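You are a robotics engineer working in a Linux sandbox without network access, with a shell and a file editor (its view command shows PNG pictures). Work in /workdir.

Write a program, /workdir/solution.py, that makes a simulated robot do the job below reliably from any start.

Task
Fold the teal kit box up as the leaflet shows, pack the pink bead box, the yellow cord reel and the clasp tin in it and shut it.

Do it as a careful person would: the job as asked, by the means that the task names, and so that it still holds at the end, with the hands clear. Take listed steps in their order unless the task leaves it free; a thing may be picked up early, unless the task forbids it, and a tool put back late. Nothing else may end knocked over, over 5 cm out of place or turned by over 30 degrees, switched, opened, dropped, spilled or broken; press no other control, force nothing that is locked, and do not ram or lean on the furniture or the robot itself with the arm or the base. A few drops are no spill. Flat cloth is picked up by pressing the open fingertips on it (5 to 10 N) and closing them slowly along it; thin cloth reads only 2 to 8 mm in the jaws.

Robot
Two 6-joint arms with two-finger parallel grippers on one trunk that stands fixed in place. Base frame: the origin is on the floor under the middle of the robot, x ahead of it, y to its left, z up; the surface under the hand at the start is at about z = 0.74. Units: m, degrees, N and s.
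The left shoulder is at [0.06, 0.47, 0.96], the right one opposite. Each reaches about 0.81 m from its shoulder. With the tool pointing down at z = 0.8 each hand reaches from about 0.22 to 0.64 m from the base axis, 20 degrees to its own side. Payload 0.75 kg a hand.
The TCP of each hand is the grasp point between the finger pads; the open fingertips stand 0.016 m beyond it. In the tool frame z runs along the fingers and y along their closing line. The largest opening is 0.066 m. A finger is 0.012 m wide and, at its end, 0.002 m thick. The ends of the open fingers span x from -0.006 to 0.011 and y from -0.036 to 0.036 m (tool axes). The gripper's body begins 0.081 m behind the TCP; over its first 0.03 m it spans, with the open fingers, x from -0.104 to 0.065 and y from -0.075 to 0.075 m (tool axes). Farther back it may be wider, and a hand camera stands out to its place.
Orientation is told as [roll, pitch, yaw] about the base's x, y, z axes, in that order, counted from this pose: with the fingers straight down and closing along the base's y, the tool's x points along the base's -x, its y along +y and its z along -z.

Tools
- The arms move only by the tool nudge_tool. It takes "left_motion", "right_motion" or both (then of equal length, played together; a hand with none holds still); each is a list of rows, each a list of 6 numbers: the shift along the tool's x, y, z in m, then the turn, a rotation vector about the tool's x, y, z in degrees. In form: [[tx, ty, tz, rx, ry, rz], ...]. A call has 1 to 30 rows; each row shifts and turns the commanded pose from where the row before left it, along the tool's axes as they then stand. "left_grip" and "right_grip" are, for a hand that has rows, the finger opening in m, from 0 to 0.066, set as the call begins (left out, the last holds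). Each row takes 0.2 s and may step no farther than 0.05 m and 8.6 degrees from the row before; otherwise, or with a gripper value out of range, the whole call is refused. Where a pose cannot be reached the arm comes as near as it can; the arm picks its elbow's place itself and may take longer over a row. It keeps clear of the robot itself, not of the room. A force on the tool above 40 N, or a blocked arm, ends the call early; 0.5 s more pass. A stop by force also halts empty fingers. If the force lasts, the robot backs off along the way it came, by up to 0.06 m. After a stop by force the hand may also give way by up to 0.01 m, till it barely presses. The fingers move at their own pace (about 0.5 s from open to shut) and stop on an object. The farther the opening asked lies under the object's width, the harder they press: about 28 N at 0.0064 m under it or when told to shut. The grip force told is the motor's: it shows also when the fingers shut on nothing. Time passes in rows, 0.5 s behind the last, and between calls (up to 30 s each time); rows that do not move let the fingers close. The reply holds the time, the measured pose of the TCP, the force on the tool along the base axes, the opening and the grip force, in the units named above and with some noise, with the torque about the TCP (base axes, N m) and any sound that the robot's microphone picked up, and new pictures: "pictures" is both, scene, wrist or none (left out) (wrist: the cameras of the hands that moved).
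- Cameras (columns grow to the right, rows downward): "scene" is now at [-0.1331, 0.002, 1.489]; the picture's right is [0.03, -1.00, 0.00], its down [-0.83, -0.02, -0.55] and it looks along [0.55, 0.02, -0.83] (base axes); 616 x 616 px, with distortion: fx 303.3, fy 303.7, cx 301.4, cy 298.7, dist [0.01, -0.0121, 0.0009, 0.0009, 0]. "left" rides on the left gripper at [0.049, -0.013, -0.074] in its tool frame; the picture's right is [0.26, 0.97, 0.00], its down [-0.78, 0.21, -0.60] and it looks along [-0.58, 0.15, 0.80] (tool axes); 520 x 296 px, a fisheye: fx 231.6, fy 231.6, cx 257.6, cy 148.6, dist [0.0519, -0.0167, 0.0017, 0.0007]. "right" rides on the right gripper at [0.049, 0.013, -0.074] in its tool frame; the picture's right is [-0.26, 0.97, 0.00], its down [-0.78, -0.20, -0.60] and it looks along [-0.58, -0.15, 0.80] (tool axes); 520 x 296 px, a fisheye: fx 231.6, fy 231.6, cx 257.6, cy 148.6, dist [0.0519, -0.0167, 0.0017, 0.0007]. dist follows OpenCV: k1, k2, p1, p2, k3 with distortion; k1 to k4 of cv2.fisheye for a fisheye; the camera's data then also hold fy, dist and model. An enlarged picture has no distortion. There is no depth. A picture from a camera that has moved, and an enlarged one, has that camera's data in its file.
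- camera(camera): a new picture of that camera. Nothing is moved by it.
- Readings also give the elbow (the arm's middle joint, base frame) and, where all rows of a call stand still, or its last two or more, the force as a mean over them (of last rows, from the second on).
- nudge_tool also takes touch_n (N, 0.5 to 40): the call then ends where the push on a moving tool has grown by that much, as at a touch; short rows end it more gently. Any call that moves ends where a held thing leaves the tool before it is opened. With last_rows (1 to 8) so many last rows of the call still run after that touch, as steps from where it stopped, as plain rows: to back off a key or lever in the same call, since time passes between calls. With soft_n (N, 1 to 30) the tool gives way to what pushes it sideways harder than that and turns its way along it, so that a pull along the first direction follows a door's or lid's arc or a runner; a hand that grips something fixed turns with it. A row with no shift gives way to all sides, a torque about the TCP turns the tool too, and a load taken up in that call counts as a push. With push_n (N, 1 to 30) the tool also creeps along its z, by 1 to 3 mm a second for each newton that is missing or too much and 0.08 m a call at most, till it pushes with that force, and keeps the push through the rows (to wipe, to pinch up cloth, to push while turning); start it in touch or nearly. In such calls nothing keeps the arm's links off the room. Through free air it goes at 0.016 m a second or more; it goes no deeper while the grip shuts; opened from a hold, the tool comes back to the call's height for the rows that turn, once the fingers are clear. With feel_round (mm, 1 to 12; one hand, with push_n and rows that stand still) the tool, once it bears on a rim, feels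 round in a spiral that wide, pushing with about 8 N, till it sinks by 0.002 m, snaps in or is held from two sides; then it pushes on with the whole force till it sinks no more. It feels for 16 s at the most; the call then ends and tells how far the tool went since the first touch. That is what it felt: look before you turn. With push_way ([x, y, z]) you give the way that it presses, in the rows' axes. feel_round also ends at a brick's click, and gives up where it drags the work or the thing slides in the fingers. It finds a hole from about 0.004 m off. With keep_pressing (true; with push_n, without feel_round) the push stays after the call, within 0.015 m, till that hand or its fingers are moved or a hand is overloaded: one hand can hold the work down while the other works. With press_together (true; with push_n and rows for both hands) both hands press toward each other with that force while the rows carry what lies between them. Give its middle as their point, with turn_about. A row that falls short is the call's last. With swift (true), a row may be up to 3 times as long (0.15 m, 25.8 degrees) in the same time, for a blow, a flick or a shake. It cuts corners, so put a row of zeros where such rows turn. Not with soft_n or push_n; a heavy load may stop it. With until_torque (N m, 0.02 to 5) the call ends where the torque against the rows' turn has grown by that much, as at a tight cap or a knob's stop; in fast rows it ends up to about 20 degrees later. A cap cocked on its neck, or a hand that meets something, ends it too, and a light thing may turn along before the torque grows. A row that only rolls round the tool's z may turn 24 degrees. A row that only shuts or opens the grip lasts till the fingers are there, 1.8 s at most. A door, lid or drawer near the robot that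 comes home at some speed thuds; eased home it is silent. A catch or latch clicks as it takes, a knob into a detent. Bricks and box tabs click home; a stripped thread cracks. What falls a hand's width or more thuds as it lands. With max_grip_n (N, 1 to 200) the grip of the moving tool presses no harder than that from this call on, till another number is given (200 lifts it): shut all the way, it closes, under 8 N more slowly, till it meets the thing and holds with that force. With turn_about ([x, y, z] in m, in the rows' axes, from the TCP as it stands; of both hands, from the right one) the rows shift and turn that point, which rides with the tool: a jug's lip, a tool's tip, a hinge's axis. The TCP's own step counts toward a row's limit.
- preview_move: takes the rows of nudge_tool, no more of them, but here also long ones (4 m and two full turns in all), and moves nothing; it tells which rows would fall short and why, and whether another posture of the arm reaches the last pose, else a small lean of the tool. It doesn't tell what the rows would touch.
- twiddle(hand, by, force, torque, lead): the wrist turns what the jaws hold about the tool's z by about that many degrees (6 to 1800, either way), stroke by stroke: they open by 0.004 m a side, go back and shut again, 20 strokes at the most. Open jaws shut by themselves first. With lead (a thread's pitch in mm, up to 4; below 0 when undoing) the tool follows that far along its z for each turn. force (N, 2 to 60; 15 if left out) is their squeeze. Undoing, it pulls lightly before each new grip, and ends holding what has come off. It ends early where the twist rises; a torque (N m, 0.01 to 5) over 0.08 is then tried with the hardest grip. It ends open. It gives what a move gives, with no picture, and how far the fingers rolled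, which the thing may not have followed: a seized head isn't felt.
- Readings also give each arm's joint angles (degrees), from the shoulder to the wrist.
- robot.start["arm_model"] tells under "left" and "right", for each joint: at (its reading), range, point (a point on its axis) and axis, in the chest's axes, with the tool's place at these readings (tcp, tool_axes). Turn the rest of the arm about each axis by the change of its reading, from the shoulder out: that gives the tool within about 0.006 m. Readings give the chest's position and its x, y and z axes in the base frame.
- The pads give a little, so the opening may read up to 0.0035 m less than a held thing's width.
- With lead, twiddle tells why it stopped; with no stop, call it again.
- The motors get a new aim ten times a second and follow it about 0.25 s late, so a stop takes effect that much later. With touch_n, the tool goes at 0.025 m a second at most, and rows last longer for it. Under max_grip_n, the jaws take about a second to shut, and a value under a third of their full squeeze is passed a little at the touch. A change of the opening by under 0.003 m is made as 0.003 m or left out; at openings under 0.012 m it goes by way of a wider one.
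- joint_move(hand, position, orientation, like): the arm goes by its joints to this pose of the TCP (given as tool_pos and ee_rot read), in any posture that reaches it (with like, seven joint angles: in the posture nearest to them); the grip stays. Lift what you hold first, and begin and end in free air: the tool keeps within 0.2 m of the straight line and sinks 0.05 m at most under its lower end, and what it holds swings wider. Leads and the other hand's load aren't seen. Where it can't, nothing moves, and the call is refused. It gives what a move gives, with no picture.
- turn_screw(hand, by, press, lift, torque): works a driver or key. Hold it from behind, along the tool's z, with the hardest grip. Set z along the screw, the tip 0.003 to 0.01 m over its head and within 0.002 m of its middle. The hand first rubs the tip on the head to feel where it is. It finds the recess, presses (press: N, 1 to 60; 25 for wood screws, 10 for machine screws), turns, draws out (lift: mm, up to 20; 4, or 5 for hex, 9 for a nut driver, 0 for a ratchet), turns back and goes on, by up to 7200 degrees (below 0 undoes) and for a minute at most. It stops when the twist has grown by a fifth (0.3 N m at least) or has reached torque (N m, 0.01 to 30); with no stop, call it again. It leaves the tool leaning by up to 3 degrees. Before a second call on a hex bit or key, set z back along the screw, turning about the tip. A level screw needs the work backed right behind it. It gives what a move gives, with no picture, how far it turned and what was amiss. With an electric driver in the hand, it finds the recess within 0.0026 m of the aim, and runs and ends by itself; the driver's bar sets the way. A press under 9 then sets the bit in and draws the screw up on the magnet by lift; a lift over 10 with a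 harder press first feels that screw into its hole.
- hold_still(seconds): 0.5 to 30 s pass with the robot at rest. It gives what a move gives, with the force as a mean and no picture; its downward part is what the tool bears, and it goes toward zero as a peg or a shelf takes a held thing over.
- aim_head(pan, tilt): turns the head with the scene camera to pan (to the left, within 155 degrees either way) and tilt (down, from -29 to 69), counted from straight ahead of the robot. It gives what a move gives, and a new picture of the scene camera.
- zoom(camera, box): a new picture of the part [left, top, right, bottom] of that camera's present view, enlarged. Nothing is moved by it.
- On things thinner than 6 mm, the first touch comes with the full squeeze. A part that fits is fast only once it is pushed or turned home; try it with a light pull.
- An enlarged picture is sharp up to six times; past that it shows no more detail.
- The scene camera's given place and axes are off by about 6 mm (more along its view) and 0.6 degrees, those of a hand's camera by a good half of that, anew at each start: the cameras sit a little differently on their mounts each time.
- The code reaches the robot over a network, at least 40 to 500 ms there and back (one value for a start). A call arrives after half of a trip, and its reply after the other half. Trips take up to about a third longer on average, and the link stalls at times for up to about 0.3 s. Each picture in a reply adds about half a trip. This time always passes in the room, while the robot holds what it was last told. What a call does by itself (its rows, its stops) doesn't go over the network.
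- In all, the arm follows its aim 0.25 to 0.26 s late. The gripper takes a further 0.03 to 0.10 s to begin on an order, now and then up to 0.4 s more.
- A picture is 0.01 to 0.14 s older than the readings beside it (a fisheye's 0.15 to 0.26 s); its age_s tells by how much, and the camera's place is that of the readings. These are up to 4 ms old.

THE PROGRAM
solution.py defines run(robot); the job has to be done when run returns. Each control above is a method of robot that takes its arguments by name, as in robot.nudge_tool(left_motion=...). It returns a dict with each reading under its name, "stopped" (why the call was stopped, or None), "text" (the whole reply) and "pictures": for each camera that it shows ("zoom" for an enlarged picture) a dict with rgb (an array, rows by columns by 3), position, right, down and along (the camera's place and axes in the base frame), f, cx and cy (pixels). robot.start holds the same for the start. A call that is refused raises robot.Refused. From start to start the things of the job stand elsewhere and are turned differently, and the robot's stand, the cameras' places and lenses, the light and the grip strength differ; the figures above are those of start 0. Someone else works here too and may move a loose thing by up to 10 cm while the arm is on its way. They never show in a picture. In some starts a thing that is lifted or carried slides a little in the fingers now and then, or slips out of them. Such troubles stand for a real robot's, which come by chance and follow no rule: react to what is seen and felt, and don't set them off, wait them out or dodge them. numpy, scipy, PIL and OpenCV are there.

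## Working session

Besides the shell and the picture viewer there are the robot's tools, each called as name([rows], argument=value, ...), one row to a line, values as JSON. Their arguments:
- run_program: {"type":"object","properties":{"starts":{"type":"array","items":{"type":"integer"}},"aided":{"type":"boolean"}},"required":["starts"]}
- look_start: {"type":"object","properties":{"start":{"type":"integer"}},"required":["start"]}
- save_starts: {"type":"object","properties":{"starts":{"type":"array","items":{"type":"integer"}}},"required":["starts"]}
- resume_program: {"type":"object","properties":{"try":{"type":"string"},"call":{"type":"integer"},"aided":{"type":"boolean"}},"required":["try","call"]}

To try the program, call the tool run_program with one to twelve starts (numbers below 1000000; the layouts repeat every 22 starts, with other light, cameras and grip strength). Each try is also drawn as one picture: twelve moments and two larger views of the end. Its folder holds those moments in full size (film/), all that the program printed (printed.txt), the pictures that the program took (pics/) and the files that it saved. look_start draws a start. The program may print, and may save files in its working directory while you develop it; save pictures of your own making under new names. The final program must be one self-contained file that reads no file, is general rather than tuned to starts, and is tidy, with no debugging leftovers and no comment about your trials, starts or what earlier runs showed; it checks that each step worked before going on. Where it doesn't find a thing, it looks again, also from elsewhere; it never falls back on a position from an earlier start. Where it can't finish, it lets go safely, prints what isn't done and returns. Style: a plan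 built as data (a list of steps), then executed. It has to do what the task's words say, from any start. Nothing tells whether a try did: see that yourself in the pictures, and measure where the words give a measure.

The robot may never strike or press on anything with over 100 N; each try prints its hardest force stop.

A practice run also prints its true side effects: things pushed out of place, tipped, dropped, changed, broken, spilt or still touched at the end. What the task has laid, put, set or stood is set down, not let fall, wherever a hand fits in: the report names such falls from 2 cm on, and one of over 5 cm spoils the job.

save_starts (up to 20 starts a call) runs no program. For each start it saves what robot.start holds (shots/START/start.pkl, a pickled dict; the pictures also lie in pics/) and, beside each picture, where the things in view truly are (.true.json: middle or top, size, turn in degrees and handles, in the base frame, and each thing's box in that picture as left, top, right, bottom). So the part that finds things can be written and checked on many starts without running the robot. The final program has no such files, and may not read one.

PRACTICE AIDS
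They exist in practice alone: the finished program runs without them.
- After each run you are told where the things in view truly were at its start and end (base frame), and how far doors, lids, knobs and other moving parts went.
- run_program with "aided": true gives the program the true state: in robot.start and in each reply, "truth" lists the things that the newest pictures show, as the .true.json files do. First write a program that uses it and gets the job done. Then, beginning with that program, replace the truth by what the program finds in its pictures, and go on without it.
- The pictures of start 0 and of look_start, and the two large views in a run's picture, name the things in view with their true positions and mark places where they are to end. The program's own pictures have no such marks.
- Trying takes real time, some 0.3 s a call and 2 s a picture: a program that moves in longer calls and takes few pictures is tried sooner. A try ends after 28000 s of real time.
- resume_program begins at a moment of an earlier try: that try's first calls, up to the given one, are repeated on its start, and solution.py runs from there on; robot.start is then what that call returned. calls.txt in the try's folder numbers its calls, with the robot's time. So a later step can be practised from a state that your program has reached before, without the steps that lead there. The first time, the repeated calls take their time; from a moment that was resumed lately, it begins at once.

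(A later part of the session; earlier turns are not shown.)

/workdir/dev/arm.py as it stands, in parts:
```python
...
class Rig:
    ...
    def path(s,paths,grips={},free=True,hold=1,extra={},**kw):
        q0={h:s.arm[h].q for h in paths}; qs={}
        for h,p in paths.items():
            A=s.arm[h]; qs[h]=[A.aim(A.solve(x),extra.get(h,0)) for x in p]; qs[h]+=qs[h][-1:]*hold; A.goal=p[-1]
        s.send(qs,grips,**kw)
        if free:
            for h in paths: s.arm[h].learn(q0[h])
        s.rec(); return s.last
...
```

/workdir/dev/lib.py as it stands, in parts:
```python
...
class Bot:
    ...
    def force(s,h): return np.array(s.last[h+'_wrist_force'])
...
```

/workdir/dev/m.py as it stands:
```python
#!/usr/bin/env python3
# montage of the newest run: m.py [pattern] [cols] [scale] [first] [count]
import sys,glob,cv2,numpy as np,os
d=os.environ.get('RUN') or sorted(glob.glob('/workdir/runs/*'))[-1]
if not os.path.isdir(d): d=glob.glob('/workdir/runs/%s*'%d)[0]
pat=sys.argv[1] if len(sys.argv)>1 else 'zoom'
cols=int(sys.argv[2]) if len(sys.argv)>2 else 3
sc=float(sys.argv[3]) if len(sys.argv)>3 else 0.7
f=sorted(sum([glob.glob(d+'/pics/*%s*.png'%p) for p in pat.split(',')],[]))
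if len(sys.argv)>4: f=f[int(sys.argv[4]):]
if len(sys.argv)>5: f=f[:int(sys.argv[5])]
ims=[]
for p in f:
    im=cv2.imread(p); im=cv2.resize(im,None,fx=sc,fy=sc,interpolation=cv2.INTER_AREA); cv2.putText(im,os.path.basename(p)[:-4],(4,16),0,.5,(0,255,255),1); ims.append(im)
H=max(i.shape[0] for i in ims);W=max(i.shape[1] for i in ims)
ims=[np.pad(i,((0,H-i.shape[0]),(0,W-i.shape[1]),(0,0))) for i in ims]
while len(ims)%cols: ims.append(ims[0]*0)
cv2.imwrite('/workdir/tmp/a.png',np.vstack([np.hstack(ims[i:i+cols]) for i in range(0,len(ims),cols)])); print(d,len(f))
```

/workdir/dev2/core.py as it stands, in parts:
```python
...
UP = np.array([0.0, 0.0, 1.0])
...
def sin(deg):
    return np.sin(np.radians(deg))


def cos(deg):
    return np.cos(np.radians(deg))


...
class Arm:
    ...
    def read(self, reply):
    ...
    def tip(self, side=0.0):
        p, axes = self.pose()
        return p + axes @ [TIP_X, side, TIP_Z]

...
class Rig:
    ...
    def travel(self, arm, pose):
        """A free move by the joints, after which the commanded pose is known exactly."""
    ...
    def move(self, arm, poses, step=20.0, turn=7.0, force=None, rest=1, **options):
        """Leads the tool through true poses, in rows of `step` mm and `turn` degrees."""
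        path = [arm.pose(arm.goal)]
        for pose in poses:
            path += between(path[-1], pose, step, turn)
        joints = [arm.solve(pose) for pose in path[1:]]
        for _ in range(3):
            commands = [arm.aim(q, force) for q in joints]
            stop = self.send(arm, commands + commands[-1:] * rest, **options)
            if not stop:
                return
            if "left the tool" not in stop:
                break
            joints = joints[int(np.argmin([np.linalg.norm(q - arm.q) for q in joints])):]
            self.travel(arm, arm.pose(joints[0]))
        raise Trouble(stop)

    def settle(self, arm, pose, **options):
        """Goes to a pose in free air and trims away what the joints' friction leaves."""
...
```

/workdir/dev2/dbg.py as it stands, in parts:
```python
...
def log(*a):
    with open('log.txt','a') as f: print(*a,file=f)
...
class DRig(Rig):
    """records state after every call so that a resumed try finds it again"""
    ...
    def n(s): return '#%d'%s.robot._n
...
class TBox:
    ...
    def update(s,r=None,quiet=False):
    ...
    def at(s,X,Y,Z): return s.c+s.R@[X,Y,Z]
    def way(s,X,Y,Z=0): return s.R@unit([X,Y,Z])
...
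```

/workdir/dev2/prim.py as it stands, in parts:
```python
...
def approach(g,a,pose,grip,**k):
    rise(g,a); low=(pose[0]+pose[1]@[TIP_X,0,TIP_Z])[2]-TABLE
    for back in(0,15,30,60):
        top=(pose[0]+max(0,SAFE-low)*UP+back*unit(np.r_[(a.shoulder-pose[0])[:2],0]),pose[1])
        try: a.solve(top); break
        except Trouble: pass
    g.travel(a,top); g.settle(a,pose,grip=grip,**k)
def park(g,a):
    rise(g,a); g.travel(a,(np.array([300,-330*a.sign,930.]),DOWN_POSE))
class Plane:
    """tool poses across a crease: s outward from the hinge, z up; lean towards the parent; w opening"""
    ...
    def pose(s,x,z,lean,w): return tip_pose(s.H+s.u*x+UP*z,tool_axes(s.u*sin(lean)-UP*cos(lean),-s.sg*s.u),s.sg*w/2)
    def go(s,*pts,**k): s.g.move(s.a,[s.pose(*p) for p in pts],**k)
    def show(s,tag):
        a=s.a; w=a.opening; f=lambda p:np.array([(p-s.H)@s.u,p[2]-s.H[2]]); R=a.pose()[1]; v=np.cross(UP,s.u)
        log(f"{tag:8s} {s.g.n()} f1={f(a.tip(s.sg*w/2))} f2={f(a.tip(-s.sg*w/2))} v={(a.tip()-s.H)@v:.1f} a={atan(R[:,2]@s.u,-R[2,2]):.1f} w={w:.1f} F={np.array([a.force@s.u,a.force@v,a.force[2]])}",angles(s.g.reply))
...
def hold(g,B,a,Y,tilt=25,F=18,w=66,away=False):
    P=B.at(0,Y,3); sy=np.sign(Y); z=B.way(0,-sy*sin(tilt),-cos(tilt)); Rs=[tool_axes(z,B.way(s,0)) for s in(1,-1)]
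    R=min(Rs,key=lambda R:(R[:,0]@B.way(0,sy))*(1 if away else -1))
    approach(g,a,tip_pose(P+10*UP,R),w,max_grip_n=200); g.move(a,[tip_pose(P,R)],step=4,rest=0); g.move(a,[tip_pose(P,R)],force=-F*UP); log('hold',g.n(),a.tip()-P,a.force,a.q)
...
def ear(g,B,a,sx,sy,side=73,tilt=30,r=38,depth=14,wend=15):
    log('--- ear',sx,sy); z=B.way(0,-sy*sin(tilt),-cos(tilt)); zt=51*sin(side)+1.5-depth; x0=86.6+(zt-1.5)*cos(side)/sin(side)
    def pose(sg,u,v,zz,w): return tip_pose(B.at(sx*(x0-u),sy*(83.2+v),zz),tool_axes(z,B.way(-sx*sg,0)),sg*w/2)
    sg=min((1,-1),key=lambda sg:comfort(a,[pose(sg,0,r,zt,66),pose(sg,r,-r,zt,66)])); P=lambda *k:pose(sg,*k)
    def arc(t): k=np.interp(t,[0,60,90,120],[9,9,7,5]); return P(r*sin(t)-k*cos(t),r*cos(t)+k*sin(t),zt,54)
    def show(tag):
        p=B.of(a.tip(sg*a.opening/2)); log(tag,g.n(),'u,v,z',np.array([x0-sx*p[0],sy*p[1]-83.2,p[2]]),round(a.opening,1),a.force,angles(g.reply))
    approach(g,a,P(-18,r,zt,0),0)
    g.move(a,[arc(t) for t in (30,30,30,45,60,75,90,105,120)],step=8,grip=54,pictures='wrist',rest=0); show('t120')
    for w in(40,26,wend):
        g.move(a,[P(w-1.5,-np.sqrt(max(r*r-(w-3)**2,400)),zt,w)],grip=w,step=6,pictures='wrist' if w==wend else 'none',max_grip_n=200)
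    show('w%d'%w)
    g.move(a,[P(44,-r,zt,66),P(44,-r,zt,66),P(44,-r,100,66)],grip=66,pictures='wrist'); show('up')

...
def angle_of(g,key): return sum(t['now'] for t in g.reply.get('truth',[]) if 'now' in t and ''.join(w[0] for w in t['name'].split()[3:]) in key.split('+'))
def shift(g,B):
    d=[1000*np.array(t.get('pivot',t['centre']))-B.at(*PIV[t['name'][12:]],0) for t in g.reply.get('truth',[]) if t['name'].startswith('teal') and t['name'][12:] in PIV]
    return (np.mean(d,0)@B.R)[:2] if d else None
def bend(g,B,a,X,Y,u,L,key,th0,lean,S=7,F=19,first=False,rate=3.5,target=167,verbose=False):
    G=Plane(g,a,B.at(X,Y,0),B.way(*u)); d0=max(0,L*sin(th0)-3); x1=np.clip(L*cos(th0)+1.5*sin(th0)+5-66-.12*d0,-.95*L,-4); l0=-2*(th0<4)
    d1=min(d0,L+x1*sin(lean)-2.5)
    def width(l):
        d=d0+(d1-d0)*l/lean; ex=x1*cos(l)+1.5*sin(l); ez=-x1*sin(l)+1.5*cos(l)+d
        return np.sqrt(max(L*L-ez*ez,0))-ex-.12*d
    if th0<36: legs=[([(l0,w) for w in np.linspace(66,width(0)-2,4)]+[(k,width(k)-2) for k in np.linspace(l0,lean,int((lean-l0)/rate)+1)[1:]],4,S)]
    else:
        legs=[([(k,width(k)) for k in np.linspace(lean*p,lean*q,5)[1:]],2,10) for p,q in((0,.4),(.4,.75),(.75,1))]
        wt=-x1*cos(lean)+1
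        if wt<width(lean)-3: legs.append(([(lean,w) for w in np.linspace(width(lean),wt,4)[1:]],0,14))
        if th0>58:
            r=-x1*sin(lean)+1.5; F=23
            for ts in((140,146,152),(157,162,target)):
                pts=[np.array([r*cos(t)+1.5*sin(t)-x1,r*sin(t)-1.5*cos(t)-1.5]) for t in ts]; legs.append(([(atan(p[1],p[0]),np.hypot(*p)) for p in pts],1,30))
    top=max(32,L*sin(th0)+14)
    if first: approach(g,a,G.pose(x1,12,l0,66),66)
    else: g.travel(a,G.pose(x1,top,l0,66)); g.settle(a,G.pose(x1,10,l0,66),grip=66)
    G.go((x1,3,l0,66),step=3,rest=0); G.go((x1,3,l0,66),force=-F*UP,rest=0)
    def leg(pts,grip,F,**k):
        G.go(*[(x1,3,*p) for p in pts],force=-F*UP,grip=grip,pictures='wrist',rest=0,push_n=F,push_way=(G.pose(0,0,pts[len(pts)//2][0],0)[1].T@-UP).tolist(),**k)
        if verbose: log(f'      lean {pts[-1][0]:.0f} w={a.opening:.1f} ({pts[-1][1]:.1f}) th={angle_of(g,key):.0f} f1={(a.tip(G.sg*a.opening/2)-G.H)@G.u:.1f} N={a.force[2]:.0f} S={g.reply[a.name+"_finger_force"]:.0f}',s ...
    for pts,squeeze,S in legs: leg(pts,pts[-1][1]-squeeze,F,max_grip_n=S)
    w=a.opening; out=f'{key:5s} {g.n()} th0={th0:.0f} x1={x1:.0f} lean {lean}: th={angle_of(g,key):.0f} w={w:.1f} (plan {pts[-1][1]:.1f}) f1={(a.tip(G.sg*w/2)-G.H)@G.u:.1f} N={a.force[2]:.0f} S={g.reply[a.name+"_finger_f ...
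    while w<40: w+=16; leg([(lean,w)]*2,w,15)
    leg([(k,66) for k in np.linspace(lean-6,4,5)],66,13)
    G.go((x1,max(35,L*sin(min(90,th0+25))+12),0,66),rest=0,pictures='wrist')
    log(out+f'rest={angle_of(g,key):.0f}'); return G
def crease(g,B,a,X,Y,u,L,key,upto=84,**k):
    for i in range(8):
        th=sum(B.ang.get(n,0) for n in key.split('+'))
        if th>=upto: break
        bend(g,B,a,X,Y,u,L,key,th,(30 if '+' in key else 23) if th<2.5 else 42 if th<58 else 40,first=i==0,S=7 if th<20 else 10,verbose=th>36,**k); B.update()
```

resume_program(try="025_start8", call=138, aided=true)

```text
start 8: the program crashed; ended at 383 s after 69 calls; force stops 1, the hardest at 40 N; side effects: kb box left side is still touched; picture: runs/035_start8/film.png
truly, at the start (base frame, m): teal kit box middle [0.446, 0.062, 0.741], turned 180.0 degrees; pink bead box middle [0.488, 0.357, 0.75], turned -105.0 degrees; teal kit box inside top [0.446, 0.06, 0.743], turned 180.0 degrees; yellow cord reel middle [0.666, 0.228, 0.75], turned 134.0 degrees; clasp tin middle [0.611, -0.292, 0.749], turned 34.0 degrees; teal kit box right lid wing middle [0.344, -0.163, 0.741], turned to 0.0 degrees (shut 90.0, open 0.0); teal kit box right back ear middle [0.333, -0.051, 0.741], turned to 0.0 degrees (shut 90.0, open 0.0); teal kit box lid middle [0.446, -0.16, 0.741], turned to 0.0 degrees (shut 90.0, open 0.0); teal kit box back wall middle [0.446, -0.052, 0.741], turned to -0.0 degrees (shut 90.0, open 0.0); teal kit box right front ear middle [0.333, 0.174, 0.741], turned to -0.0 degrees (shut 90.0, open 0.0); teal kit box wall top middle [0.446, 0.205, 0.741], turned to -0.0 degrees (shut 90.0, open 0.0); teal kit box inner wall middle [0.446, 0.234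, 0.741], turned to -0.0 degrees (shut 90.0, open 0.0); teal kit box front wall middle [0.446, 0.175, 0.741], turned to -0.0 degrees (shut 90.0, open 0.0); teal kit box lid flap middle [0.446, -0.263, 0.741], turned to 0.0 degrees (shut 90.0, open 0.0); teal kit box right side middle [0.333, 0.062, 0.741], turned to -0.0 degrees (shut 90.0, open 0.0); teal kit box left lid wing middle [0.549, -0.163, 0.741], turned to 0.0 degrees (shut 90.0, open 0.0)
truly, at the end (base frame, m): teal kit box middle [0.349, 0.083, 0.741], turned -176.0 degrees; pink bead box middle [0.488, 0.357, 0.75], turned -105.0 degrees; teal kit box inside top [0.349, 0.081, 0.743], turned -176.0 degrees; yellow cord reel middle [0.666, 0.228, 0.75], turned 134.0 degrees; clasp tin middle [0.611, -0.292, 0.749], turned 34.0 degrees; teal kit box left side middle [0.434, 0.089, 0.768], turned to 92.4 degrees (shut 90.0, open 0.0); teal kit box left front ear middle [0.427, 0.202, 0.768], turned to -1.2 degrees (shut 90.0, open 0.0); teal kit box front wall middle [0.341, 0.196, 0.742], turned to 0.1 degrees (shut 90.0, open 0.0); teal kit box left back ear middle [0.443, -0.023, 0.768], turned to -1.1 degrees (shut 90.0, open 0.0); teal kit box wall top middle [0.339, 0.226, 0.742], turned to 3.7 degrees (shut 90.0, open 0.0); teal kit box back wall middle [0.357, -0.03, 0.741], turned to -0.0 degrees (shut 90.0, open 0.0); teal kit box inner wall middle [0.337, 0.254, 0.75], turned to 14.5 degrees (shut 90.0, open 0.0); teal kit box right side middle [0.236, 0.075, 0.742], turned to 0.1 degrees (shut 90.0, open 0.0); teal kit box right front ear middle [0.228, 0.187, 0.742], turned to 0.0 degrees (shut 90.0, open 0.0); teal kit box lid flap middle [0.372, -0.241, 0.741], turned to 0.0 degrees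 (shut 90.0, open 0.0); teal kit box right back ear middle [0.244, -0.037, 0.742], turned to 0.4 degrees (shut 90.0, open 0.0)
truly, parts that move: teal kit box right lid wing turns from 90 (shut) to 0 (open) degrees: 0 at the start, 0 to 0 on the way, 0 at the end; teal kit box right back ear turns from 90 (shut) to 0 (open) degrees: 0 at the start, 0 to 0.4 on the way, 0.4 at the end; teal kit box lid turns from 90 (shut) to 0 (open) degrees: 0 at the start, 0 to 0 on the way, 0 at the end; teal kit box back wall turns from 90 (shut) to 0 (open) degrees: -0 at the start, -0 to 0.2 on the way, -0 at the end; teal kit box right front ear turns from 90 (shut) to 0 (open) degrees: -0 at the start, -0 to 0.1 on the way, 0 at the end; teal kit box wall top turns from 90 (shut) to 0 (open) degrees: -0 at the start, -0 to 17.3 on the way, 3.7 at the end; teal kit box inner wall turns from 90 (shut) to 0 (open) degrees: -0 at the start, -0 to 38.6 on the way, 14.5 at the end; teal kit box front wall turns from 90 (shut) to 0 (open) degrees: -0 at the start, -0.2 to 0.2 on the way, 0.1 at the end
Traceback (most recent call last):
  File "solution.py", line 7, in run
    crease(g,B,a,X,30,(np.sign(X),0),53.2,key)
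    ~~~~~~^^^^^^^^^^^^^^^^^^^^^^^^^^^^^^^^^^^^
  File "/workdir/dev2/prim.py", line 147, in crease
    bend(g,B,a,X,Y,u,L,key,th,(30 if '+' in key else 23) if th<2.5 else 42 if th<58 else 40,first=i==0,S=7 if th<20 else 10,verbose=th>36,**k); B.update()
    ~~~~^^^^^^^^^^^^^^^^^^^^^^^^^^^^^^^^^^^^^^^^^^^^^^^^^^^^^^^^^^^^^^^^^^^^^^^^^^^^^^^^^^^^^^^^^^^^^^^^^^^^^^^^^^^^^^^^^^^^^^^^^^^^^^^^^^^^^^
  File "/workdir/dev2/prim.py", line 139, in bend
    while w<40: w+=16; leg([(lean,w)]*2,w,15)
                       ~~~^^^^^^^^^^^^^^^^^^^
  File "/workdir/dev2/prim.py", line 135, in leg
    G.go(*[(x1,3,*p) for p in pts],force=-F*UP,grip=grip,pictures='wrist',rest=0,push_n=F,push_way=(G.pose(0,0,pts[len(pts)//2][0],0)[1].T@-UP).tolist(),**k)
    ~~~~^^^^^^^^^^^^^^^^^^^^^^^^^^^^^^^^^^^^^^^^^^^^^^^^^^^^^^^^^^^^^^^^^^^^^^^^^^^^^^^^^^^^^^^^^^^^^^^^^^^^^^^^^^^^^^^^^^^^^^^^^^^^^^^^^^^^^^^^^^^^^^^^^^^^^
  File "/workdir/dev2/prim.py", line 30, in go
    def go(s,*pts,**k): s.g.move(s.a,[s.pose(*p) for p in pts],**k)
                        ~~~~~~~~^^^^^^^^^^^^^^^^^^^^^^^^^^^^^^^^^^^
  File "/workdir/dev2/core.py", line 238, in move
    raise Trouble(stop)
core.Trouble: stopped in row 2 (left hand): the force on the tool passed its limit at 40 N (the readings are from after the stop); the commanded pose is now the measured one
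```

```bash
cd /workdir; dev/l | cut -c1-200
```

```text
resumed /workdir/runs/034_start8/st.pkl
box #2 [399.4  85.6] -3.0 5 
iw+wt #7 th0=0 x1=-4 lean 30: th=36 w=59.4 (plan 58.3) f1=-1.7 N=22 S=5 rest=6
box #10 [399.4  85.5] -2.9 7 iw=3.3
iw+wt #15 th0=6 x1=-4 lean 42: th=55 w=58.1 (plan 56.9) f1=-4.1 N=22 S=6 rest=18
box #18 [399.4  85.5] -2.9 7 iw=14.6 wt=3.7
ls    #24 th0=0 x1=-8 lean 23: th=30 w=61.2 (plan 57.6) f1=-12.5 N=15 S=5 rest=10
box #27 [397.6  85.4] -2.3 5 iw=14.5 ls=9.5 wt=3.7
ls    #32 th0=10 x1=-9 lean 42: th=60 w=57.2 (plan 54.6) f1=-13.7 N=17 S=5 rest=27
box #35 [394.2  85.6] -1.5 5 iw=14.5 ls=27.3 wt=3.7
ls    #42 th0=27 x1=-16 lean 42: th=78 w=45.6 (plan 47.8) f1=-13.2 N=21 S=7 rest=38
box #45 [386.6  87.6] -0.3 5 iw=14.5 ls=37.7 wt=3.7
      lean 17 w=51.8 (54.7) th=67 f1=-21.8 N=17 S=0 [-1.4  1. ]
      lean 32 w=43.3 (46.6) th=90 f1=-21.9 N=20 S=0 [-1.4  1. ]
      lean 42 w=35.9 (39.7) th=106 f1=-21.7 N=20 S=0 [-1.4  1. ]
      lean 42 w=15.4 (17.0) th=132 f1=-21.2 N=17 S=0 [-1.4  1.2]
      lean 42 w=29.8 (31.4) th=112 f1=-22.6 N=18 S=0 [-2.8  1.2]
      lean 42 w=46.6 (47.4) th=92 f1=-22.3 N=14 S=0 [-2.8  1.2]
      lean 4 w=65.8 (66.0) th=67 f1=-22.5 N=14 S=0 [-2.8  1.2]
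ls    #54 th0=38 x1=-22 lean 42: th=132 w=15.4 (plan 17.0) f1=-21.2 N=17 S=0 rest=67
box #59 [383.8  88.8] 0.0 5 iw=14.5 ls=67.1 wt=3.7
      lean 16 w=51.8 (55.7) th=72 f1=-46.7 N=21 S=0 [-20.4  -3. ]
      lean 30 w=43.2 (47.2) th=94 f1=-46.6 N=26 S=0 [-20.4  -3. ]
      lean 40 w=37.4 (42.3) th=107 f1=-46.7 N=27 S=0 [-20.4  -3. ]
      lean 40 w=31.9 (35.0) th=113 f1=-46.4 N=28 S=0 [-20.4  -3. ]
      lean 37 w=20.9 (23.2) th=126 f1=-45.6 N=28 S=0 [-20.2  -2.6]
      lean 23 w=18.0 (16.9) th=135 f1=-44.2 N=25 S=5 [-20.2  -2.6]
    > stopped in row 2 (left hand): the force on the tool passed its limit at 40 N (the readings are from after the stop); the commanded pose is now the measured one
```

```bash
cd /workdir; python3 - <<'E'
s=open('dev2/prim.py').read()
s=s.replace("+5-66-.12*d0,-.95*L,-4)","+5-66,-.95*L,-4)")
s=s.replace("r=-x1*sin(lean)+1.5; F=23","r=-x1*sin(lean)+1.5")
s=s.replace("top=max(32,L*sin(th0)+14)","top=max(32,L*sin(th0)+20)")
s=s.replace("while w<40: w+=16; leg([(lean,w)]*2,w,15)","while w<40: w+=13; leg([(lean,w)]*2,w,13)")
s=s.replace("G.go((x1,max(35,L*sin(min(90,th0+25))+12),0,66)","G.go((x1,max(35,L*sin(min(90,th0+30))+25),0,66)")
s=s.replace("S=7 if th<20 else 10,verbose=th>36,**k)","S=7 if th<20 else 10,F=19 if th<36 else 17,verbose=th>58,**k)")
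s+='''
def guard(f):
    def run(robot):
        try: f(robot)
        except Exception as e:
            import traceback; log('FAIL',traceback.format_exc()[-700:])
    return run
'''
open('dev2/prim.py','w').write(s)
E
cat > solution.py <<'E'
import sys; sys.path.insert(0,'/workdir/dev2')
from prim import *
@guard
def run(robot):
    g=DRig(robot); B=TBox(g); a=g.L
    crease(g,B,a,0,139.5,(0,1),57.7,'iw+wt',upto=13)
    for X,key in((86.6,'ls'),(-86.6,'rs')):
        crease(g,B,a,X,20,(np.sign(X),0),53.2,key)
    park(g,g.L); hold(g,B,g.R,-110); B.update()
    for sx in(1,-1): ear(g,B,g.L,sx,1,side=88); B.update()
    park(g,g.R); hold(g,B,g.L,120,tilt=15); B.update()
    for sx in(1,-1): ear(g,B,g.R,sx,-1,side=86); B.update()
E
```

```text
(no output)
```

resume_program(try="025_start8", call=138, aided=true)

```text
start 8: the program ran to its end; ended at 491 s after 125 calls; force stops 0; side effects: none; picture: runs/036_start8/film.png
truly, at the start (base frame, m): teal kit box middle [0.446, 0.062, 0.741], turned 180.0 degrees; pink bead box middle [0.488, 0.357, 0.75], turned -105.0 degrees; teal kit box inside top [0.446, 0.06, 0.743], turned 180.0 degrees; yellow cord reel middle [0.666, 0.228, 0.75], turned 134.0 degrees; clasp tin middle [0.611, -0.292, 0.749], turned 34.0 degrees; teal kit box right lid wing middle [0.344, -0.163, 0.741], turned to 0.0 degrees (shut 90.0, open 0.0); teal kit box right back ear middle [0.333, -0.051, 0.741], turned to 0.0 degrees (shut 90.0, open 0.0); teal kit box lid middle [0.446, -0.16, 0.741], turned to 0.0 degrees (shut 90.0, open 0.0); teal kit box back wall middle [0.446, -0.052, 0.741], turned to -0.0 degrees (shut 90.0, open 0.0); teal kit box right front ear middle [0.333, 0.174, 0.741], turned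 to -0.0 degrees (shut 90.0, open 0.0); teal kit box wall top middle [0.446, 0.205, 0.741], turned to -0.0 degrees (shut 90.0, open 0.0); teal kit box inner wall middle [0.446, 0.234, 0.741], turned to -0.0 degrees (shut 90.0, open 0.0); teal kit box front wall middle [0.446, 0.175, 0.741], turned to -0.0 degrees (shut 90.0, open 0.0); teal kit box lid flap middle [0.446, -0.263, 0.741], turned to 0.0 degrees (shut 90.0, open 0.0); teal kit box right side middle [0.333, 0.062, 0.741], turned to -0.0 degrees (shut 90.0, open 0.0); teal kit box left lid wing middle [0.549, -0.163, 0.741], turned to 0.0 degrees (shut 90.0, open 0.0)
truly, at the end (base frame, m): teal kit box middle [0.359, 0.091, 0.741], turned -177.0 degrees; pink bead box middle [0.488, 0.357, 0.75], turned -105.0 degrees; teal kit box inside top [0.359, 0.089, 0.743], turned -177.0 degrees; yellow cord reel middle [0.666, 0.228, 0.75], turned 134.0 degrees; clasp tin middle [0.611, -0.292, 0.749], turned 34.0 degrees; teal kit box right side middle [0.246, 0.085, 0.742], turned to 0.1 degrees (shut 90.0, open 0.0); teal kit box right front ear middle [0.24, 0.198, 0.742], turned to -0.0 degrees (shut 90.0, open 0.0); teal kit box right back ear middle [0.251, -0.027, 0.742], turned to 0.1 degrees (shut 90.0, open 0.0); teal kit box front wall middle [0.353, 0.204, 0.742], turned to 0.2 degrees (shut 90.0, open 0.0); teal kit box back wall middle [0.364, -0.022, 0.742], turned to 0.0 degrees (shut 90.0, open 0.0); teal kit box wall top middle [0.352, 0.234, 0.742], turned to 7.0 degrees (shut 90.0, open 0.0); teal kit box inner wall middle [0.35, 0.262, 0.75], turned to 9.3 degrees (shut 90.0, open 0.0); teal kit box left side middle [0.447, 0.095, 0.768], turned to 85.2 degrees (shut 90.0, open 0.0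); teal kit box lid flap middle [0.374, -0.233, 0.741], turned to 0.0 degrees (shut 90.0, open 0.0); teal kit box left front ear middle [0.446, 0.208, 0.768], turned to -7.2 degrees (shut 90.0, open 0.0); teal kit box right lid wing middle [0.267, -0.138, 0.742], turned to 0.0 degrees (shut 90.0, open 0.0)
truly, parts that move: teal kit box right lid wing turns from 90 (shut) to 0 (open) degrees: 0 at the start, 0 to 0 on the way, 0 at the end; teal kit box right back ear turns from 90 (shut) to 0 (open) degrees: 0 at the start, 0 to 0.2 on the way, 0.1 at the end; teal kit box lid turns from 90 (shut) to 0 (open) degrees: 0 at the start, 0 to 0 on the way, 0 at the end; teal kit box back wall turns from 90 (shut) to 0 (open) degrees: -0 at the start, -0 to 0.1 on the way, 0 at the end; teal kit box right front ear turns from 90 (shut) to 0 (open) degrees: -0 at the start, -0 to 0.1 on the way, -0 at the end; teal kit box wall top turns from 90 (shut) to 0 (open) degrees: -0 at the start, -0 to 24.1 on the way, 7 at the end; teal kit box inner wall turns from 90 (shut) to 0 (open) degrees: -0 at the start, -0 to 29.5 on the way, 9.3 at the end; teal kit box front wall turns from 90 (shut) to 0 (open) degrees: -0 at the start, -0.2 to 0.2 on the way, 0.2 at the end
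```

```bash
cd /workdir; dev/l | cut -c1-170
```

```text
resumed /workdir/runs/035_start8/st.pkl
box #2 [399.4  85.6] -3.0 5 
iw+wt #8 th0=0 x1=-4 lean 30: th=38 w=61.7 (plan 58.3) f1=-4.6 N=21 S=5 rest=5
box #11 [399.4  85.6] -2.9 7 wt=4.4
iw+wt #16 th0=5 x1=-4 lean 42: th=54 w=58.1 (plan 57.1) f1=-2.5 N=23 S=4 rest=16
box #19 [398.7  86.5] -2.8 7 iw=9.2 wt=6.7
ls    #25 th0=0 x1=-8 lean 23: th=30 w=61.1 (plan 57.6) f1=-13.0 N=14 S=7 rest=10
box #28 [396.   86.4] -2.2 5 iw=9.3 ls=9.5 wt=6.7
ls    #35 th0=10 x1=-8 lean 42: th=57 w=54.5 (plan 54.2) f1=-11.5 N=14 S=6 rest=25
box #38 [389.8  87.8] -1.3 5 iw=9.3 ls=25.1 wt=6.7
    > stopped in row 16 (left hand): the held thing left the tool; the commanded pose is now the measured one
ls    #47 th0=25 x1=-12 lean 42: th=65 w=45.0 (plan 48.4) f1=-10.8 N=27 S=2 rest=33
box #50 [376.6  88. ] -0.5 5 iw=9.3 ls=33.4 wt=6.8
ls    #57 th0=33 x1=-16 lean 42: th=99 w=38.3 (plan 42.8) f1=-18.7 N=25 S=0 rest=26
box #61 [373.2  89.2] 0.0 5 iw=9.3 ls=26 wt=6.8
ls    #68 th0=26 x1=-13 lean 42: th=76 w=43.8 (plan 47.9) f1=-12.0 N=26 S=0 rest=38
box #71 [364.2  90.6] 1.5 5 iw=9.3 ls=37.8 wt=6.9
ls    #81 th0=38 x1=-18 lean 42: th=137 w=9.1 (plan 14.4) f1=-15.8 N=23 S=9 rest=69
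box #87 [362.8  91.2] 2.0 5 iw=9.3 ls=68.9 wt=6.9
      lean 16 w=49.0 (50.8) th=92 f1=-40.6 N=16 S=0 [-0.6  0.6]
      lean 30 w=40.1 (43.2) th=113 f1=-40.2 N=18 S=0 [-0.6  0.6]
      lean 40 w=35.3 (39.0) th=124 f1=-40.4 N=16 S=0 [-0.6  0.6]
      lean 40 w=31.0 (32.0) th=130 f1=-39.9 N=21 S=0 [-0.6  0.6]
      lean 37 w=23.2 (21.1) th=140 f1=-37.6 N=21 S=7 [-0.6  0.6]
      lean 24 w=16.3 (15.3) th=144 f1=-35.0 N=25 S=6 [-0.8  0.6]
      lean 40 w=29.8 (29.3) th=138 f1=-43.9 N=10 S=1 [-0.8  0.6]
      lean 40 w=42.2 (42.3) th=118 f1=-44.4 N=11 S=0 [-1.6  0.7]
      lean 4 w=66.0 (66.0) th=82 f1=-44.4 N=14 S=0 [-1.6  0.7]
ls    #98 th0=69 x1=-40 lean 40: th=144 w=16.3 (plan 15.3) f1=-35.0 N=25 S=6 rest=82
box #103 [361.2  91.8] 2.0 5 iw=9.3 lbe=-4.5 lfe=-4.4 ls=82.2 wt=6.9
      lean 16 w=50.2 (52.4) th=104 f1=-49.2 N=16 S=0 [-0.6  0.2]
      lean 30 w=44.6 (47.5) th=119 f1=-49.5 N=19 S=0 [-0.6  0.2]
      lean 40 w=44.2 (47.5) th=123 f1=-49.5 N=17 S=0 [-0.6  0.2]
      lean 40 w=37.8 (39.7) th=131 f1=-49.2 N=20 S=0 [-0.6  0.4]
      lean 37 w=28.6 (26.5) th=143 f1=-47.3 N=21 S=7 [-0.6  0.4]
      lean 23 w=20.4 (19.3) th=147 f1=-45.3 N=30 S=5 [-2.  -0.9]
      lean 40 w=33.8 (33.4) th=141 f1=-53.9 N=11 S=1 [-2.  -0.9]
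      lean 40 w=46.2 (46.4) th=123 f1=-54.8 N=12 S=0 [-2.6 -0.9]
      lean 4 w=66.0 (66.0) th=85 f1=-54.7 N=14 S=0 [-2.6 -0.9]
ls    #114 th0=82 x1=-51 lean 40: th=147 w=20.4 (plan 19.3) f1=-45.3 N=30 S=5 rest=85
box #119 [358.6  90.8] 2.8 5 iw=9.3 lbe=-7.4 lfe=-7.2 ls=85.2 wt=7
    > left hand out of reach, approached as far as the arm can: row 1 (row 1: the arm would meet the robot's body; short by 0.016 m and 2.0 degrees)
FAIL 7,verbose=th>58,**k); B.update()
    ~~~~^^^^^^^^^^^^^^^^^^^^^^^^^^^^^^^^^^^^^^^^^^^^^^^^^^^^^^^^^^^^^^^^^^^^^^^^^^^^^^^^^^^^^^^^^^^^^^^^^^^^^^^^^^^^^^^^^^^^^^^^^^^^^^^^^^^^^^^^^^^^^^^^^^^^^^^^^^^^
  File "/workdir/dev2/prim.py", line 133, in bend
    G.go((x1,3,l0,66),step=3,rest=0); G.go((x1,3,l0,66),force=-F*UP,rest=0)
                                      ~~~~^^^^^^^^^^^^^^^^^^^^^^^^^^^^^^^^^
  File "/workdir/dev2/prim.py", line 30, in go
    def go(s,*pts,**k): s.g.move(s.a,[s.pose(*p) for p in pts],**k)
                        ~~~~~~~~^^^^^^^^^^^^^^^^^^^^^^^^^^^^^^^^^^^
  File "/workdir/dev2/core.py", line 238, in move
    raise Trouble(stop)
core.Trouble: the arm fell short of a pose
```

```bash
cd /workdir
python3 - <<'E'
s=open('dev2/prim.py').read()
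i=s.index('def bend('); j=s.index('def guard(')
s=s[:i]+'''def bend(g,B,a,X,Y,u,L,key,th0,lean,S=7,F=19,first=False,rate=3.5,target=167,verbose=False,home=None):
    G=Plane(g,a,B.at(X,Y,0),B.way(*u)); d0=max(0,L*sin(th0)-3); x1=np.clip(L*cos(th0)+1.5*sin(th0)+5-66,-L,-4); l0=-2*(th0<4)
    d1=min(d0,L+x1*sin(lean)-2.5)
    def width(l):
        d=d0+(d1-d0)*l/lean; ex=x1*cos(l)+1.5*sin(l); ez=-x1*sin(l)+1.5*cos(l)+d
        return np.sqrt(max(L*L-ez*ez,0))-ex-.12*d
    if th0<31: legs=[([(l0,w) for w in np.linspace(66,width(0)-2,4)]+[(k,width(k)-2) for k in np.linspace(l0,lean,int((lean-l0)/rate)+1)[1:]],5 if th0<18 else 9,S)]
    else:
        legs=[([(k,width(k)) for k in np.linspace(lean*p,lean*q,5)[1:]],2,10) for p,q in((0,.4),(.4,.75),(.75,1))]
        wt=-x1*cos(lean)+1
        if th0>58: e=180-target; wt=(1.5-1.5*cos(e)-x1*sin(e))/sin(lean+e)
        if th0>34:
            W=np.linspace(width(lean),wt,int((width(lean)-wt)/11)+2)
            for w0,w1 in zip(W,W[1:]): legs.append(([(lean,w) for w in np.linspace(w0,w1,3)[1:]],1,14 if th0<58 else 30))
    top=max(32,L*sin(th0)+20)
    if first: approach(g,a,G.pose(x1,12,l0,66),66)
    else: g.travel(a,G.pose(x1,top,l0,66)); g.settle(a,G.pose(x1,10,l0,66),grip=66)
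    G.go((x1,3,l0,66),step=3,rest=0); G.go((x1,3,l0,66),force=-F*UP,rest=0)
    def leg(pts,grip,F,**k):
        G.go(*[(x1,3,*p) for p in pts],force=-F*UP,grip=grip,pictures='wrist',rest=0,push_n=F,push_way=(G.pose(0,0,pts[len(pts)//2][0],0)[1].T@-UP).tolist(),**k)
        if verbose: log(f'      lean {pts[-1][0]:.0f} w={a.opening:.1f} ({pts[-1][1]:.1f}) th={angle_of(g,key):.0f} f1={(a.tip(G.sg*a.opening/2)-G.H)@G.u:.1f} N={a.force[2]:.0f} S={g.reply[a.name+"_finger_force"]:.0f}',shift(g,B))
    for pts,squeeze,S in legs: leg(pts,pts[-1][1]-squeeze,F,max_grip_n=S)
    w=a.opening; out=f'{key:5s} {g.n()} th0={th0:.0f} x1={x1:.0f} lean {lean}: th={angle_of(g,key):.0f} w={w:.1f} (plan {pts[-1][1]:.1f}) f1={(a.tip(G.sg*w/2)-G.H)@G.u:.1f} N={a.force[2]:.0f} S={g.reply[a.name+"_finger_force"]:.0f} '
    verbose=False; l=lean
    if th0<18: w=66
    else:
        while w<-x1+2: w+=11; l-=2; leg([(l,w)]*2,w,14)
        w=min(66,w+6)
    leg([(k,w) for k in np.linspace(l-5,3,6)],w,14)
    free=min(66,L*cos(min(85,th0*1.1+12))-x1+3)
    while w<free-2: w=min(w+11,66); leg([(0,w)]*2,w,14)
    G.go((x1,10,0,w),(x1,max(35,L*sin(min(90,th0+30))+25),0,66),rest=0,grip=66,pictures='wrist')
    log(out+f'rest={angle_of(g,key):.0f}'); return G
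def crease(g,B,a,X,Y,u,L,key,upto=80,**k):
    for i in range(8):
        th=sum(B.ang.get(n,0) for n in key.split('+'))
        if th>=upto: break
        bend(g,B,a,X,Y,u,L,key,th,(30 if '+' in key else 23) if th<2.5 else 42 if th<58 else 38,first=i==0,S=7 if th<20 else 10,F=19 if th<31 else 17,verbose=th>58,**k); B.update(quiet=True); log('      box',g.n(),B.c[:2],round(B.yaw,1))
'''+s[j:]
s=s.replace("""    g.move(a,[P(44,-r,zt,66),P(44,-r,zt,66),P(44,-r,100,66)],grip=66,pictures='wrist'); show('up')""","""    for w,v in((28,-27),(41,-14),(54,4)): g.move(a,[P(w-1.5,v,zt,w)],grip=w,step=8,rest=0)
    g.move(a,[P(46,8,zt,54),P(46,8,100,54)],pictures='wrist'); show('up')""")
open('dev2/prim.py','w').write(s)
s=open('dev2/core.py').read()
s=s.replace("""            self.travel(arm, arm.pose(joints[0]))
""","""            if force is None and arm.opening > 50:
                self.travel(arm, arm.pose(joints[0]))
""")
open('dev2/core.py','w').write(s)
E
sed -i 's/for X,key in((86.6,.ls.),(-86.6,.rs.)):/for X,key in((-86.6,"rs"),(86.6,"ls")):/; s/53.2,key)$/53.2,key,target=160)/' solution.py; cat solution.py
```

```text
import sys; sys.path.insert(0,'/workdir/dev2')
from prim import *
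@guard
def run(robot):
    g=DRig(robot); B=TBox(g); a=g.L
    crease(g,B,a,0,139.5,(0,1),57.7,'iw+wt',upto=13)
    for X,key in((-86.6,"rs"),(86.6,"ls")):
        crease(g,B,a,X,20,(np.sign(X),0),53.2,key,target=160)
    park(g,g.L); hold(g,B,g.R,-110); B.update()
    for sx in(1,-1): ear(g,B,g.L,sx,1,side=88); B.update()
    park(g,g.R); hold(g,B,g.L,120,tilt=15); B.update()
    for sx in(1,-1): ear(g,B,g.R,sx,-1,side=86); B.update()
```

resume_program(try="025_start8", call=138, aided=true)

```text
start 8: the program ran to its end; ended at 382 s after 62 calls; force stops 1, the hardest at 40 N; side effects: kb box is still touched; kb box right side is still touched; picture: runs/037_start8/film.png
truly, at the start (base frame, m): teal kit box middle [0.446, 0.062, 0.741], turned 180.0 degrees; pink bead box middle [0.488, 0.357, 0.75], turned -105.0 degrees; teal kit box inside top [0.446, 0.06, 0.743], turned 180.0 degrees; yellow cord reel middle [0.666, 0.228, 0.75], turned 134.0 degrees; clasp tin middle [0.611, -0.292, 0.749], turned 34.0 degrees; teal kit box right lid wing middle [0.344, -0.163, 0.741], turned to 0.0 degrees (shut 90.0, open 0.0); teal kit box right back ear middle [0.333, -0.051, 0.741], turned to 0.0 degrees (shut 90.0, open 0.0); teal kit box lid middle [0.446, -0.16, 0.741], turned to 0.0 degrees (shut 90.0, open 0.0); teal kit box back wall middle [0.446, -0.052, 0.741], turned to -0.0 degrees (shut 90.0, open 0.0); teal kit box right front ear middle [0.333, 0.174, 0.741], turned to -0.0 degrees (shut 90.0, open 0.0); teal kit box wall top middle [0.446, 0.205, 0.741], turned to -0.0 degrees (shut 90.0, open 0.0); teal kit box inner wall middle [0.446, 0.234, 0.741], turned to -0.0 degrees (shut 90.0, open 0.0); teal kit box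 front wall middle [0.446, 0.175, 0.741], turned to -0.0 degrees (shut 90.0, open 0.0); teal kit box lid flap middle [0.446, -0.263, 0.741], turned to 0.0 degrees (shut 90.0, open 0.0); teal kit box right side middle [0.333, 0.062, 0.741], turned to -0.0 degrees (shut 90.0, open 0.0); teal kit box left lid wing middle [0.549, -0.163, 0.741], turned to 0.0 degrees (shut 90.0, open 0.0)
truly, at the end (base frame, m): teal kit box middle [0.423, 0.082, 0.742], turned 176.0 degrees; pink bead box middle [0.488, 0.357, 0.75], turned -105.0 degrees; teal kit box inside top [0.423, 0.08, 0.744], turned 176.0 degrees; yellow cord reel middle [0.666, 0.228, 0.75], turned 134.0 degrees; clasp tin middle [0.611, -0.292, 0.749], turned 34.0 degrees; teal kit box right side middle [0.322, 0.089, 0.765], turned to 56.4 degrees (shut 90.0, open 0.0); teal kit box right front ear middle [0.33, 0.201, 0.765], turned to 0.0 degrees (shut 90.0, open 0.0); teal kit box right back ear middle [0.314, -0.024, 0.765], turned to 0.1 degrees (shut 90.0, open 0.0); teal kit box front wall middle [0.431, 0.195, 0.742], turned to 0.2 degrees (shut 90.0, open 0.0); teal kit box wall top middle [0.433, 0.224, 0.743], turned to 4.8 degrees (shut 90.0, open 0.0); teal kit box back wall middle [0.415, -0.031, 0.742], turned to 0.0 degrees (shut 90.0, open 0.0); teal kit box inner wall middle [0.435, 0.252, 0.751], turned to 13.4 degrees (shut 90.0, open 0.0); teal kit box left side middle [0.536, 0.074, 0.742], turned to 0.2 degrees (shut 90.0, open 0.0); teal kit box left front ear middle [0.543, 0.186, 0.742], turned to 0.2 degrees (shut 90.0, open 0.0); teal kit box lid flap middle [0.4, -0.242, 0.742], turned to 0.0 degrees (shut 90.0, open 0.0); teal kit box right lid wing middle [0.305, -0.135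, 0.743], turned to 0.1 degrees (shut 90.0, open 0.0)
truly, parts that move: teal kit box right lid wing turns from 90 (shut) to 0 (open) degrees: 0 at the start, 0 to 0.1 on the way, 0.1 at the end; teal kit box right back ear turns from 90 (shut) to 0 (open) degrees: 0 at the start, 0 to 0.2 on the way, 0.1 at the end; teal kit box lid turns from 90 (shut) to 0 (open) degrees: 0 at the start, 0 to 0 on the way, 0 at the end; teal kit box back wall turns from 90 (shut) to 0 (open) degrees: -0 at the start, -0 to 0.6 on the way, 0 at the end; teal kit box right front ear turns from 90 (shut) to 0 (open) degrees: -0 at the start, -0 to -0 on the way, 0 at the end; teal kit box wall top turns from 90 (shut) to 0 (open) degrees: -0 at the start, -0 to 18.5 on the way, 4.8 at the end; teal kit box inner wall turns from 90 (shut) to 0 (open) degrees: -0 at the start, -0 to 36.3 on the way, 13.4 at the end; teal kit box front wall turns from 90 (shut) to 0 (open) degrees: -0 at the start, -0.2 to 0.5 on the way, 0.2 at the end
```

```bash
cd /workdir; dev/l | cut -c1-170
```

```text
resumed /workdir/runs/036_start8/st.pkl
box #2 [399.4  85.6] -3.0 5 
iw+wt #7 th0=0 x1=-4 lean 30: th=37 w=59.5 (plan 58.3) f1=-1.9 N=19 S=5 rest=6
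      box #10 [399.4  85.5] -2.9
iw+wt #15 th0=6 x1=-4 lean 42: th=55 w=57.0 (plan 56.9) f1=-2.0 N=22 S=6 rest=18
      box #18 [399.3  85.2] -2.9
rs    #26 th0=0 x1=-8 lean 23: th=27 w=57.4 (plan 57.6) f1=-6.6 N=23 S=5 rest=7
      box #29 [398.6  85.4] -3.0
rs    #34 th0=7 x1=-8 lean 42: th=53 w=54.2 (plan 54.7) f1=-5.9 N=24 S=5 rest=24
      box #37 [399.4  85.2] -3.1
rs    #43 th0=24 x1=-12 lean 42: th=65 w=44.6 (plan 49.1) f1=-8.0 N=19 S=9 rest=23
      box #47 [409.4  84.2] -3.5
rs    #52 th0=23 x1=-11 lean 42: th=70 w=46.9 (plan 49.5) f1=-8.7 N=19 S=8 rest=26
      box #56 [414.8  83.6] -3.5
    > stopped in row 2 (left hand): the force on the tool passed its limit at 40 N (the readings are from after the stop); the commanded pose is now the measured one
FAIL grip=grip,pictures='wrist',rest=0,push_n=F,push_way=(G.pose(0,0,pts[len(pts)//2][0],0)[1].T@-UP).tolist(),**k)
    ~~~~^^^^^^^^^^^^^^^^^^^^^^^^^^^^^^^^^^^^^^^^^^^^^^^^^^^^^^^^^^^^^^^^^^^^^^^^^^^^^^^^^^^^^^^^^^^^^^^^^^^^^^^^^^^^^^^^^^^^^^^^^^^^^^^^^^^^^^^^^^^^^^^^^^^^^
  File "/workdir/dev2/prim.py", line 30, in go
    def go(s,*pts,**k): s.g.move(s.a,[s.pose(*p) for p in pts],**k)
                        ~~~~~~~~^^^^^^^^^^^^^^^^^^^^^^^^^^^^^^^^^^^
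  File "/workdir/dev2/core.py", line 239, in move
    raise Trouble(stop)
core.Trouble: stopped in row 2 (left hand): the force on the tool passed its limit at 40 N (the readings are from after the stop); the commanded pose is now the measured 
```

```bash
cd /workdir; ls runs/037_start8/pics | grep left.png | tr '\n' ' '; python3 dev/m.py left 4 0.65 12 12
```

```text
178_left.png 180_left.png 181_left.png 187_left.png 189_left.png 190_left.png 199_left.png 201_left.png 202_left.png 208_left.png 209_left.png 211_left.png 218_left.png 219_left.png 221_left.png 222_left.png 228_left.png 229_left.png 230_left.png 232_left.png 239_left.png 240_left.png /workdir/runs/037_start8 10
```

View /workdir/tmp/a.png

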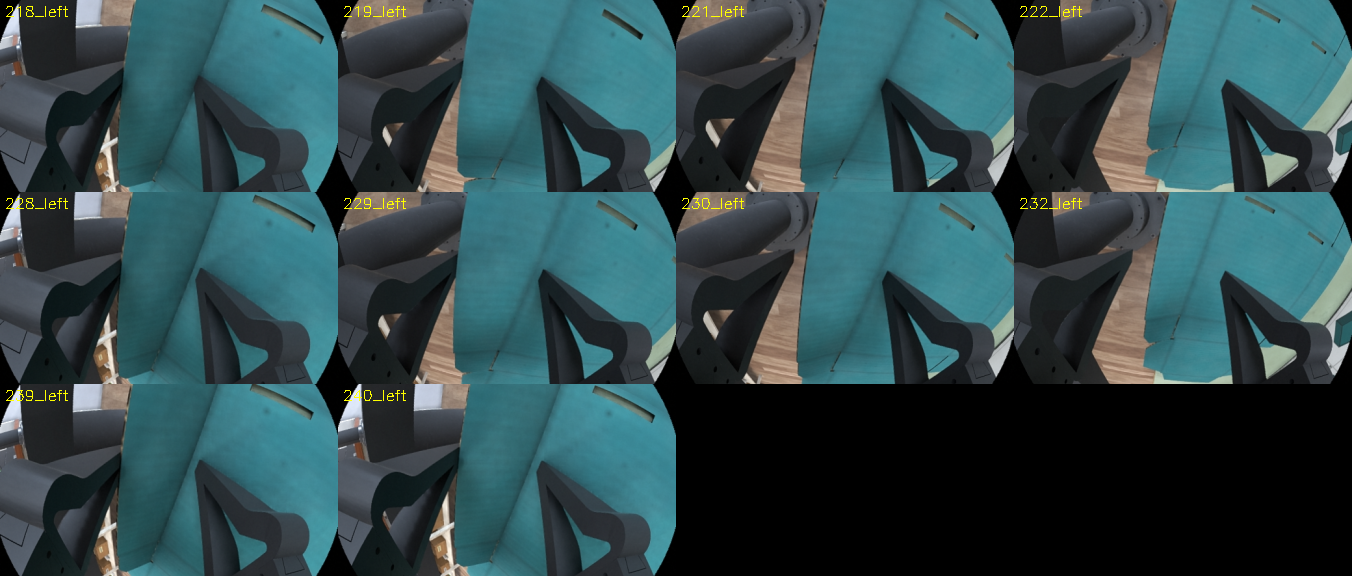

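```bash
cd /workdir
python3 - <<'E'
s=open('dev2/prim.py').read()
i=s.index("    verbose=False; l=lean"); j=s.index("    log(out+f'rest=")
s=s[:i]+'''    verbose=False
    for k in np.linspace(w,66,int((66-w)/13)+2)[1:]: leg([(lean,k)]*2,k,14)
    G.go((x1,12,lean,66),(x1,max(25,L*sin(min(90,th0+30))+15),lean,66),rest=0,pictures='wrist')
'''+s[j:]
s=s.replace("    for pts,squeeze,S in legs: leg(pts,pts[-1][1]-squeeze,F,max_grip_n=S)\n","    for pts,squeeze,S in legs:\n        leg(pts,pts[-1][1]-squeeze,F,max_grip_n=S)\n        if a.opening>pts[-1][1]+6: break\n")
s=s.replace("        if th0>34:\n","        if th0>30:\n").replace("1,14 if th0<58 else 30","1,12 if th0<58 else 30")
s=s.replace("S=7 if th<20 else 10,","S=7,rate=3.5 if th<18 else 4.7,").replace("5 if th0<18 else 9,S","5 if th0<18 else 7,S")
s=s.replace("top=max(32,L*sin(th0)+20)","top=max(32,L*sin(th0)+20)")
open('dev2/prim.py','w').write(s)
E
```

```text
(no output)
```

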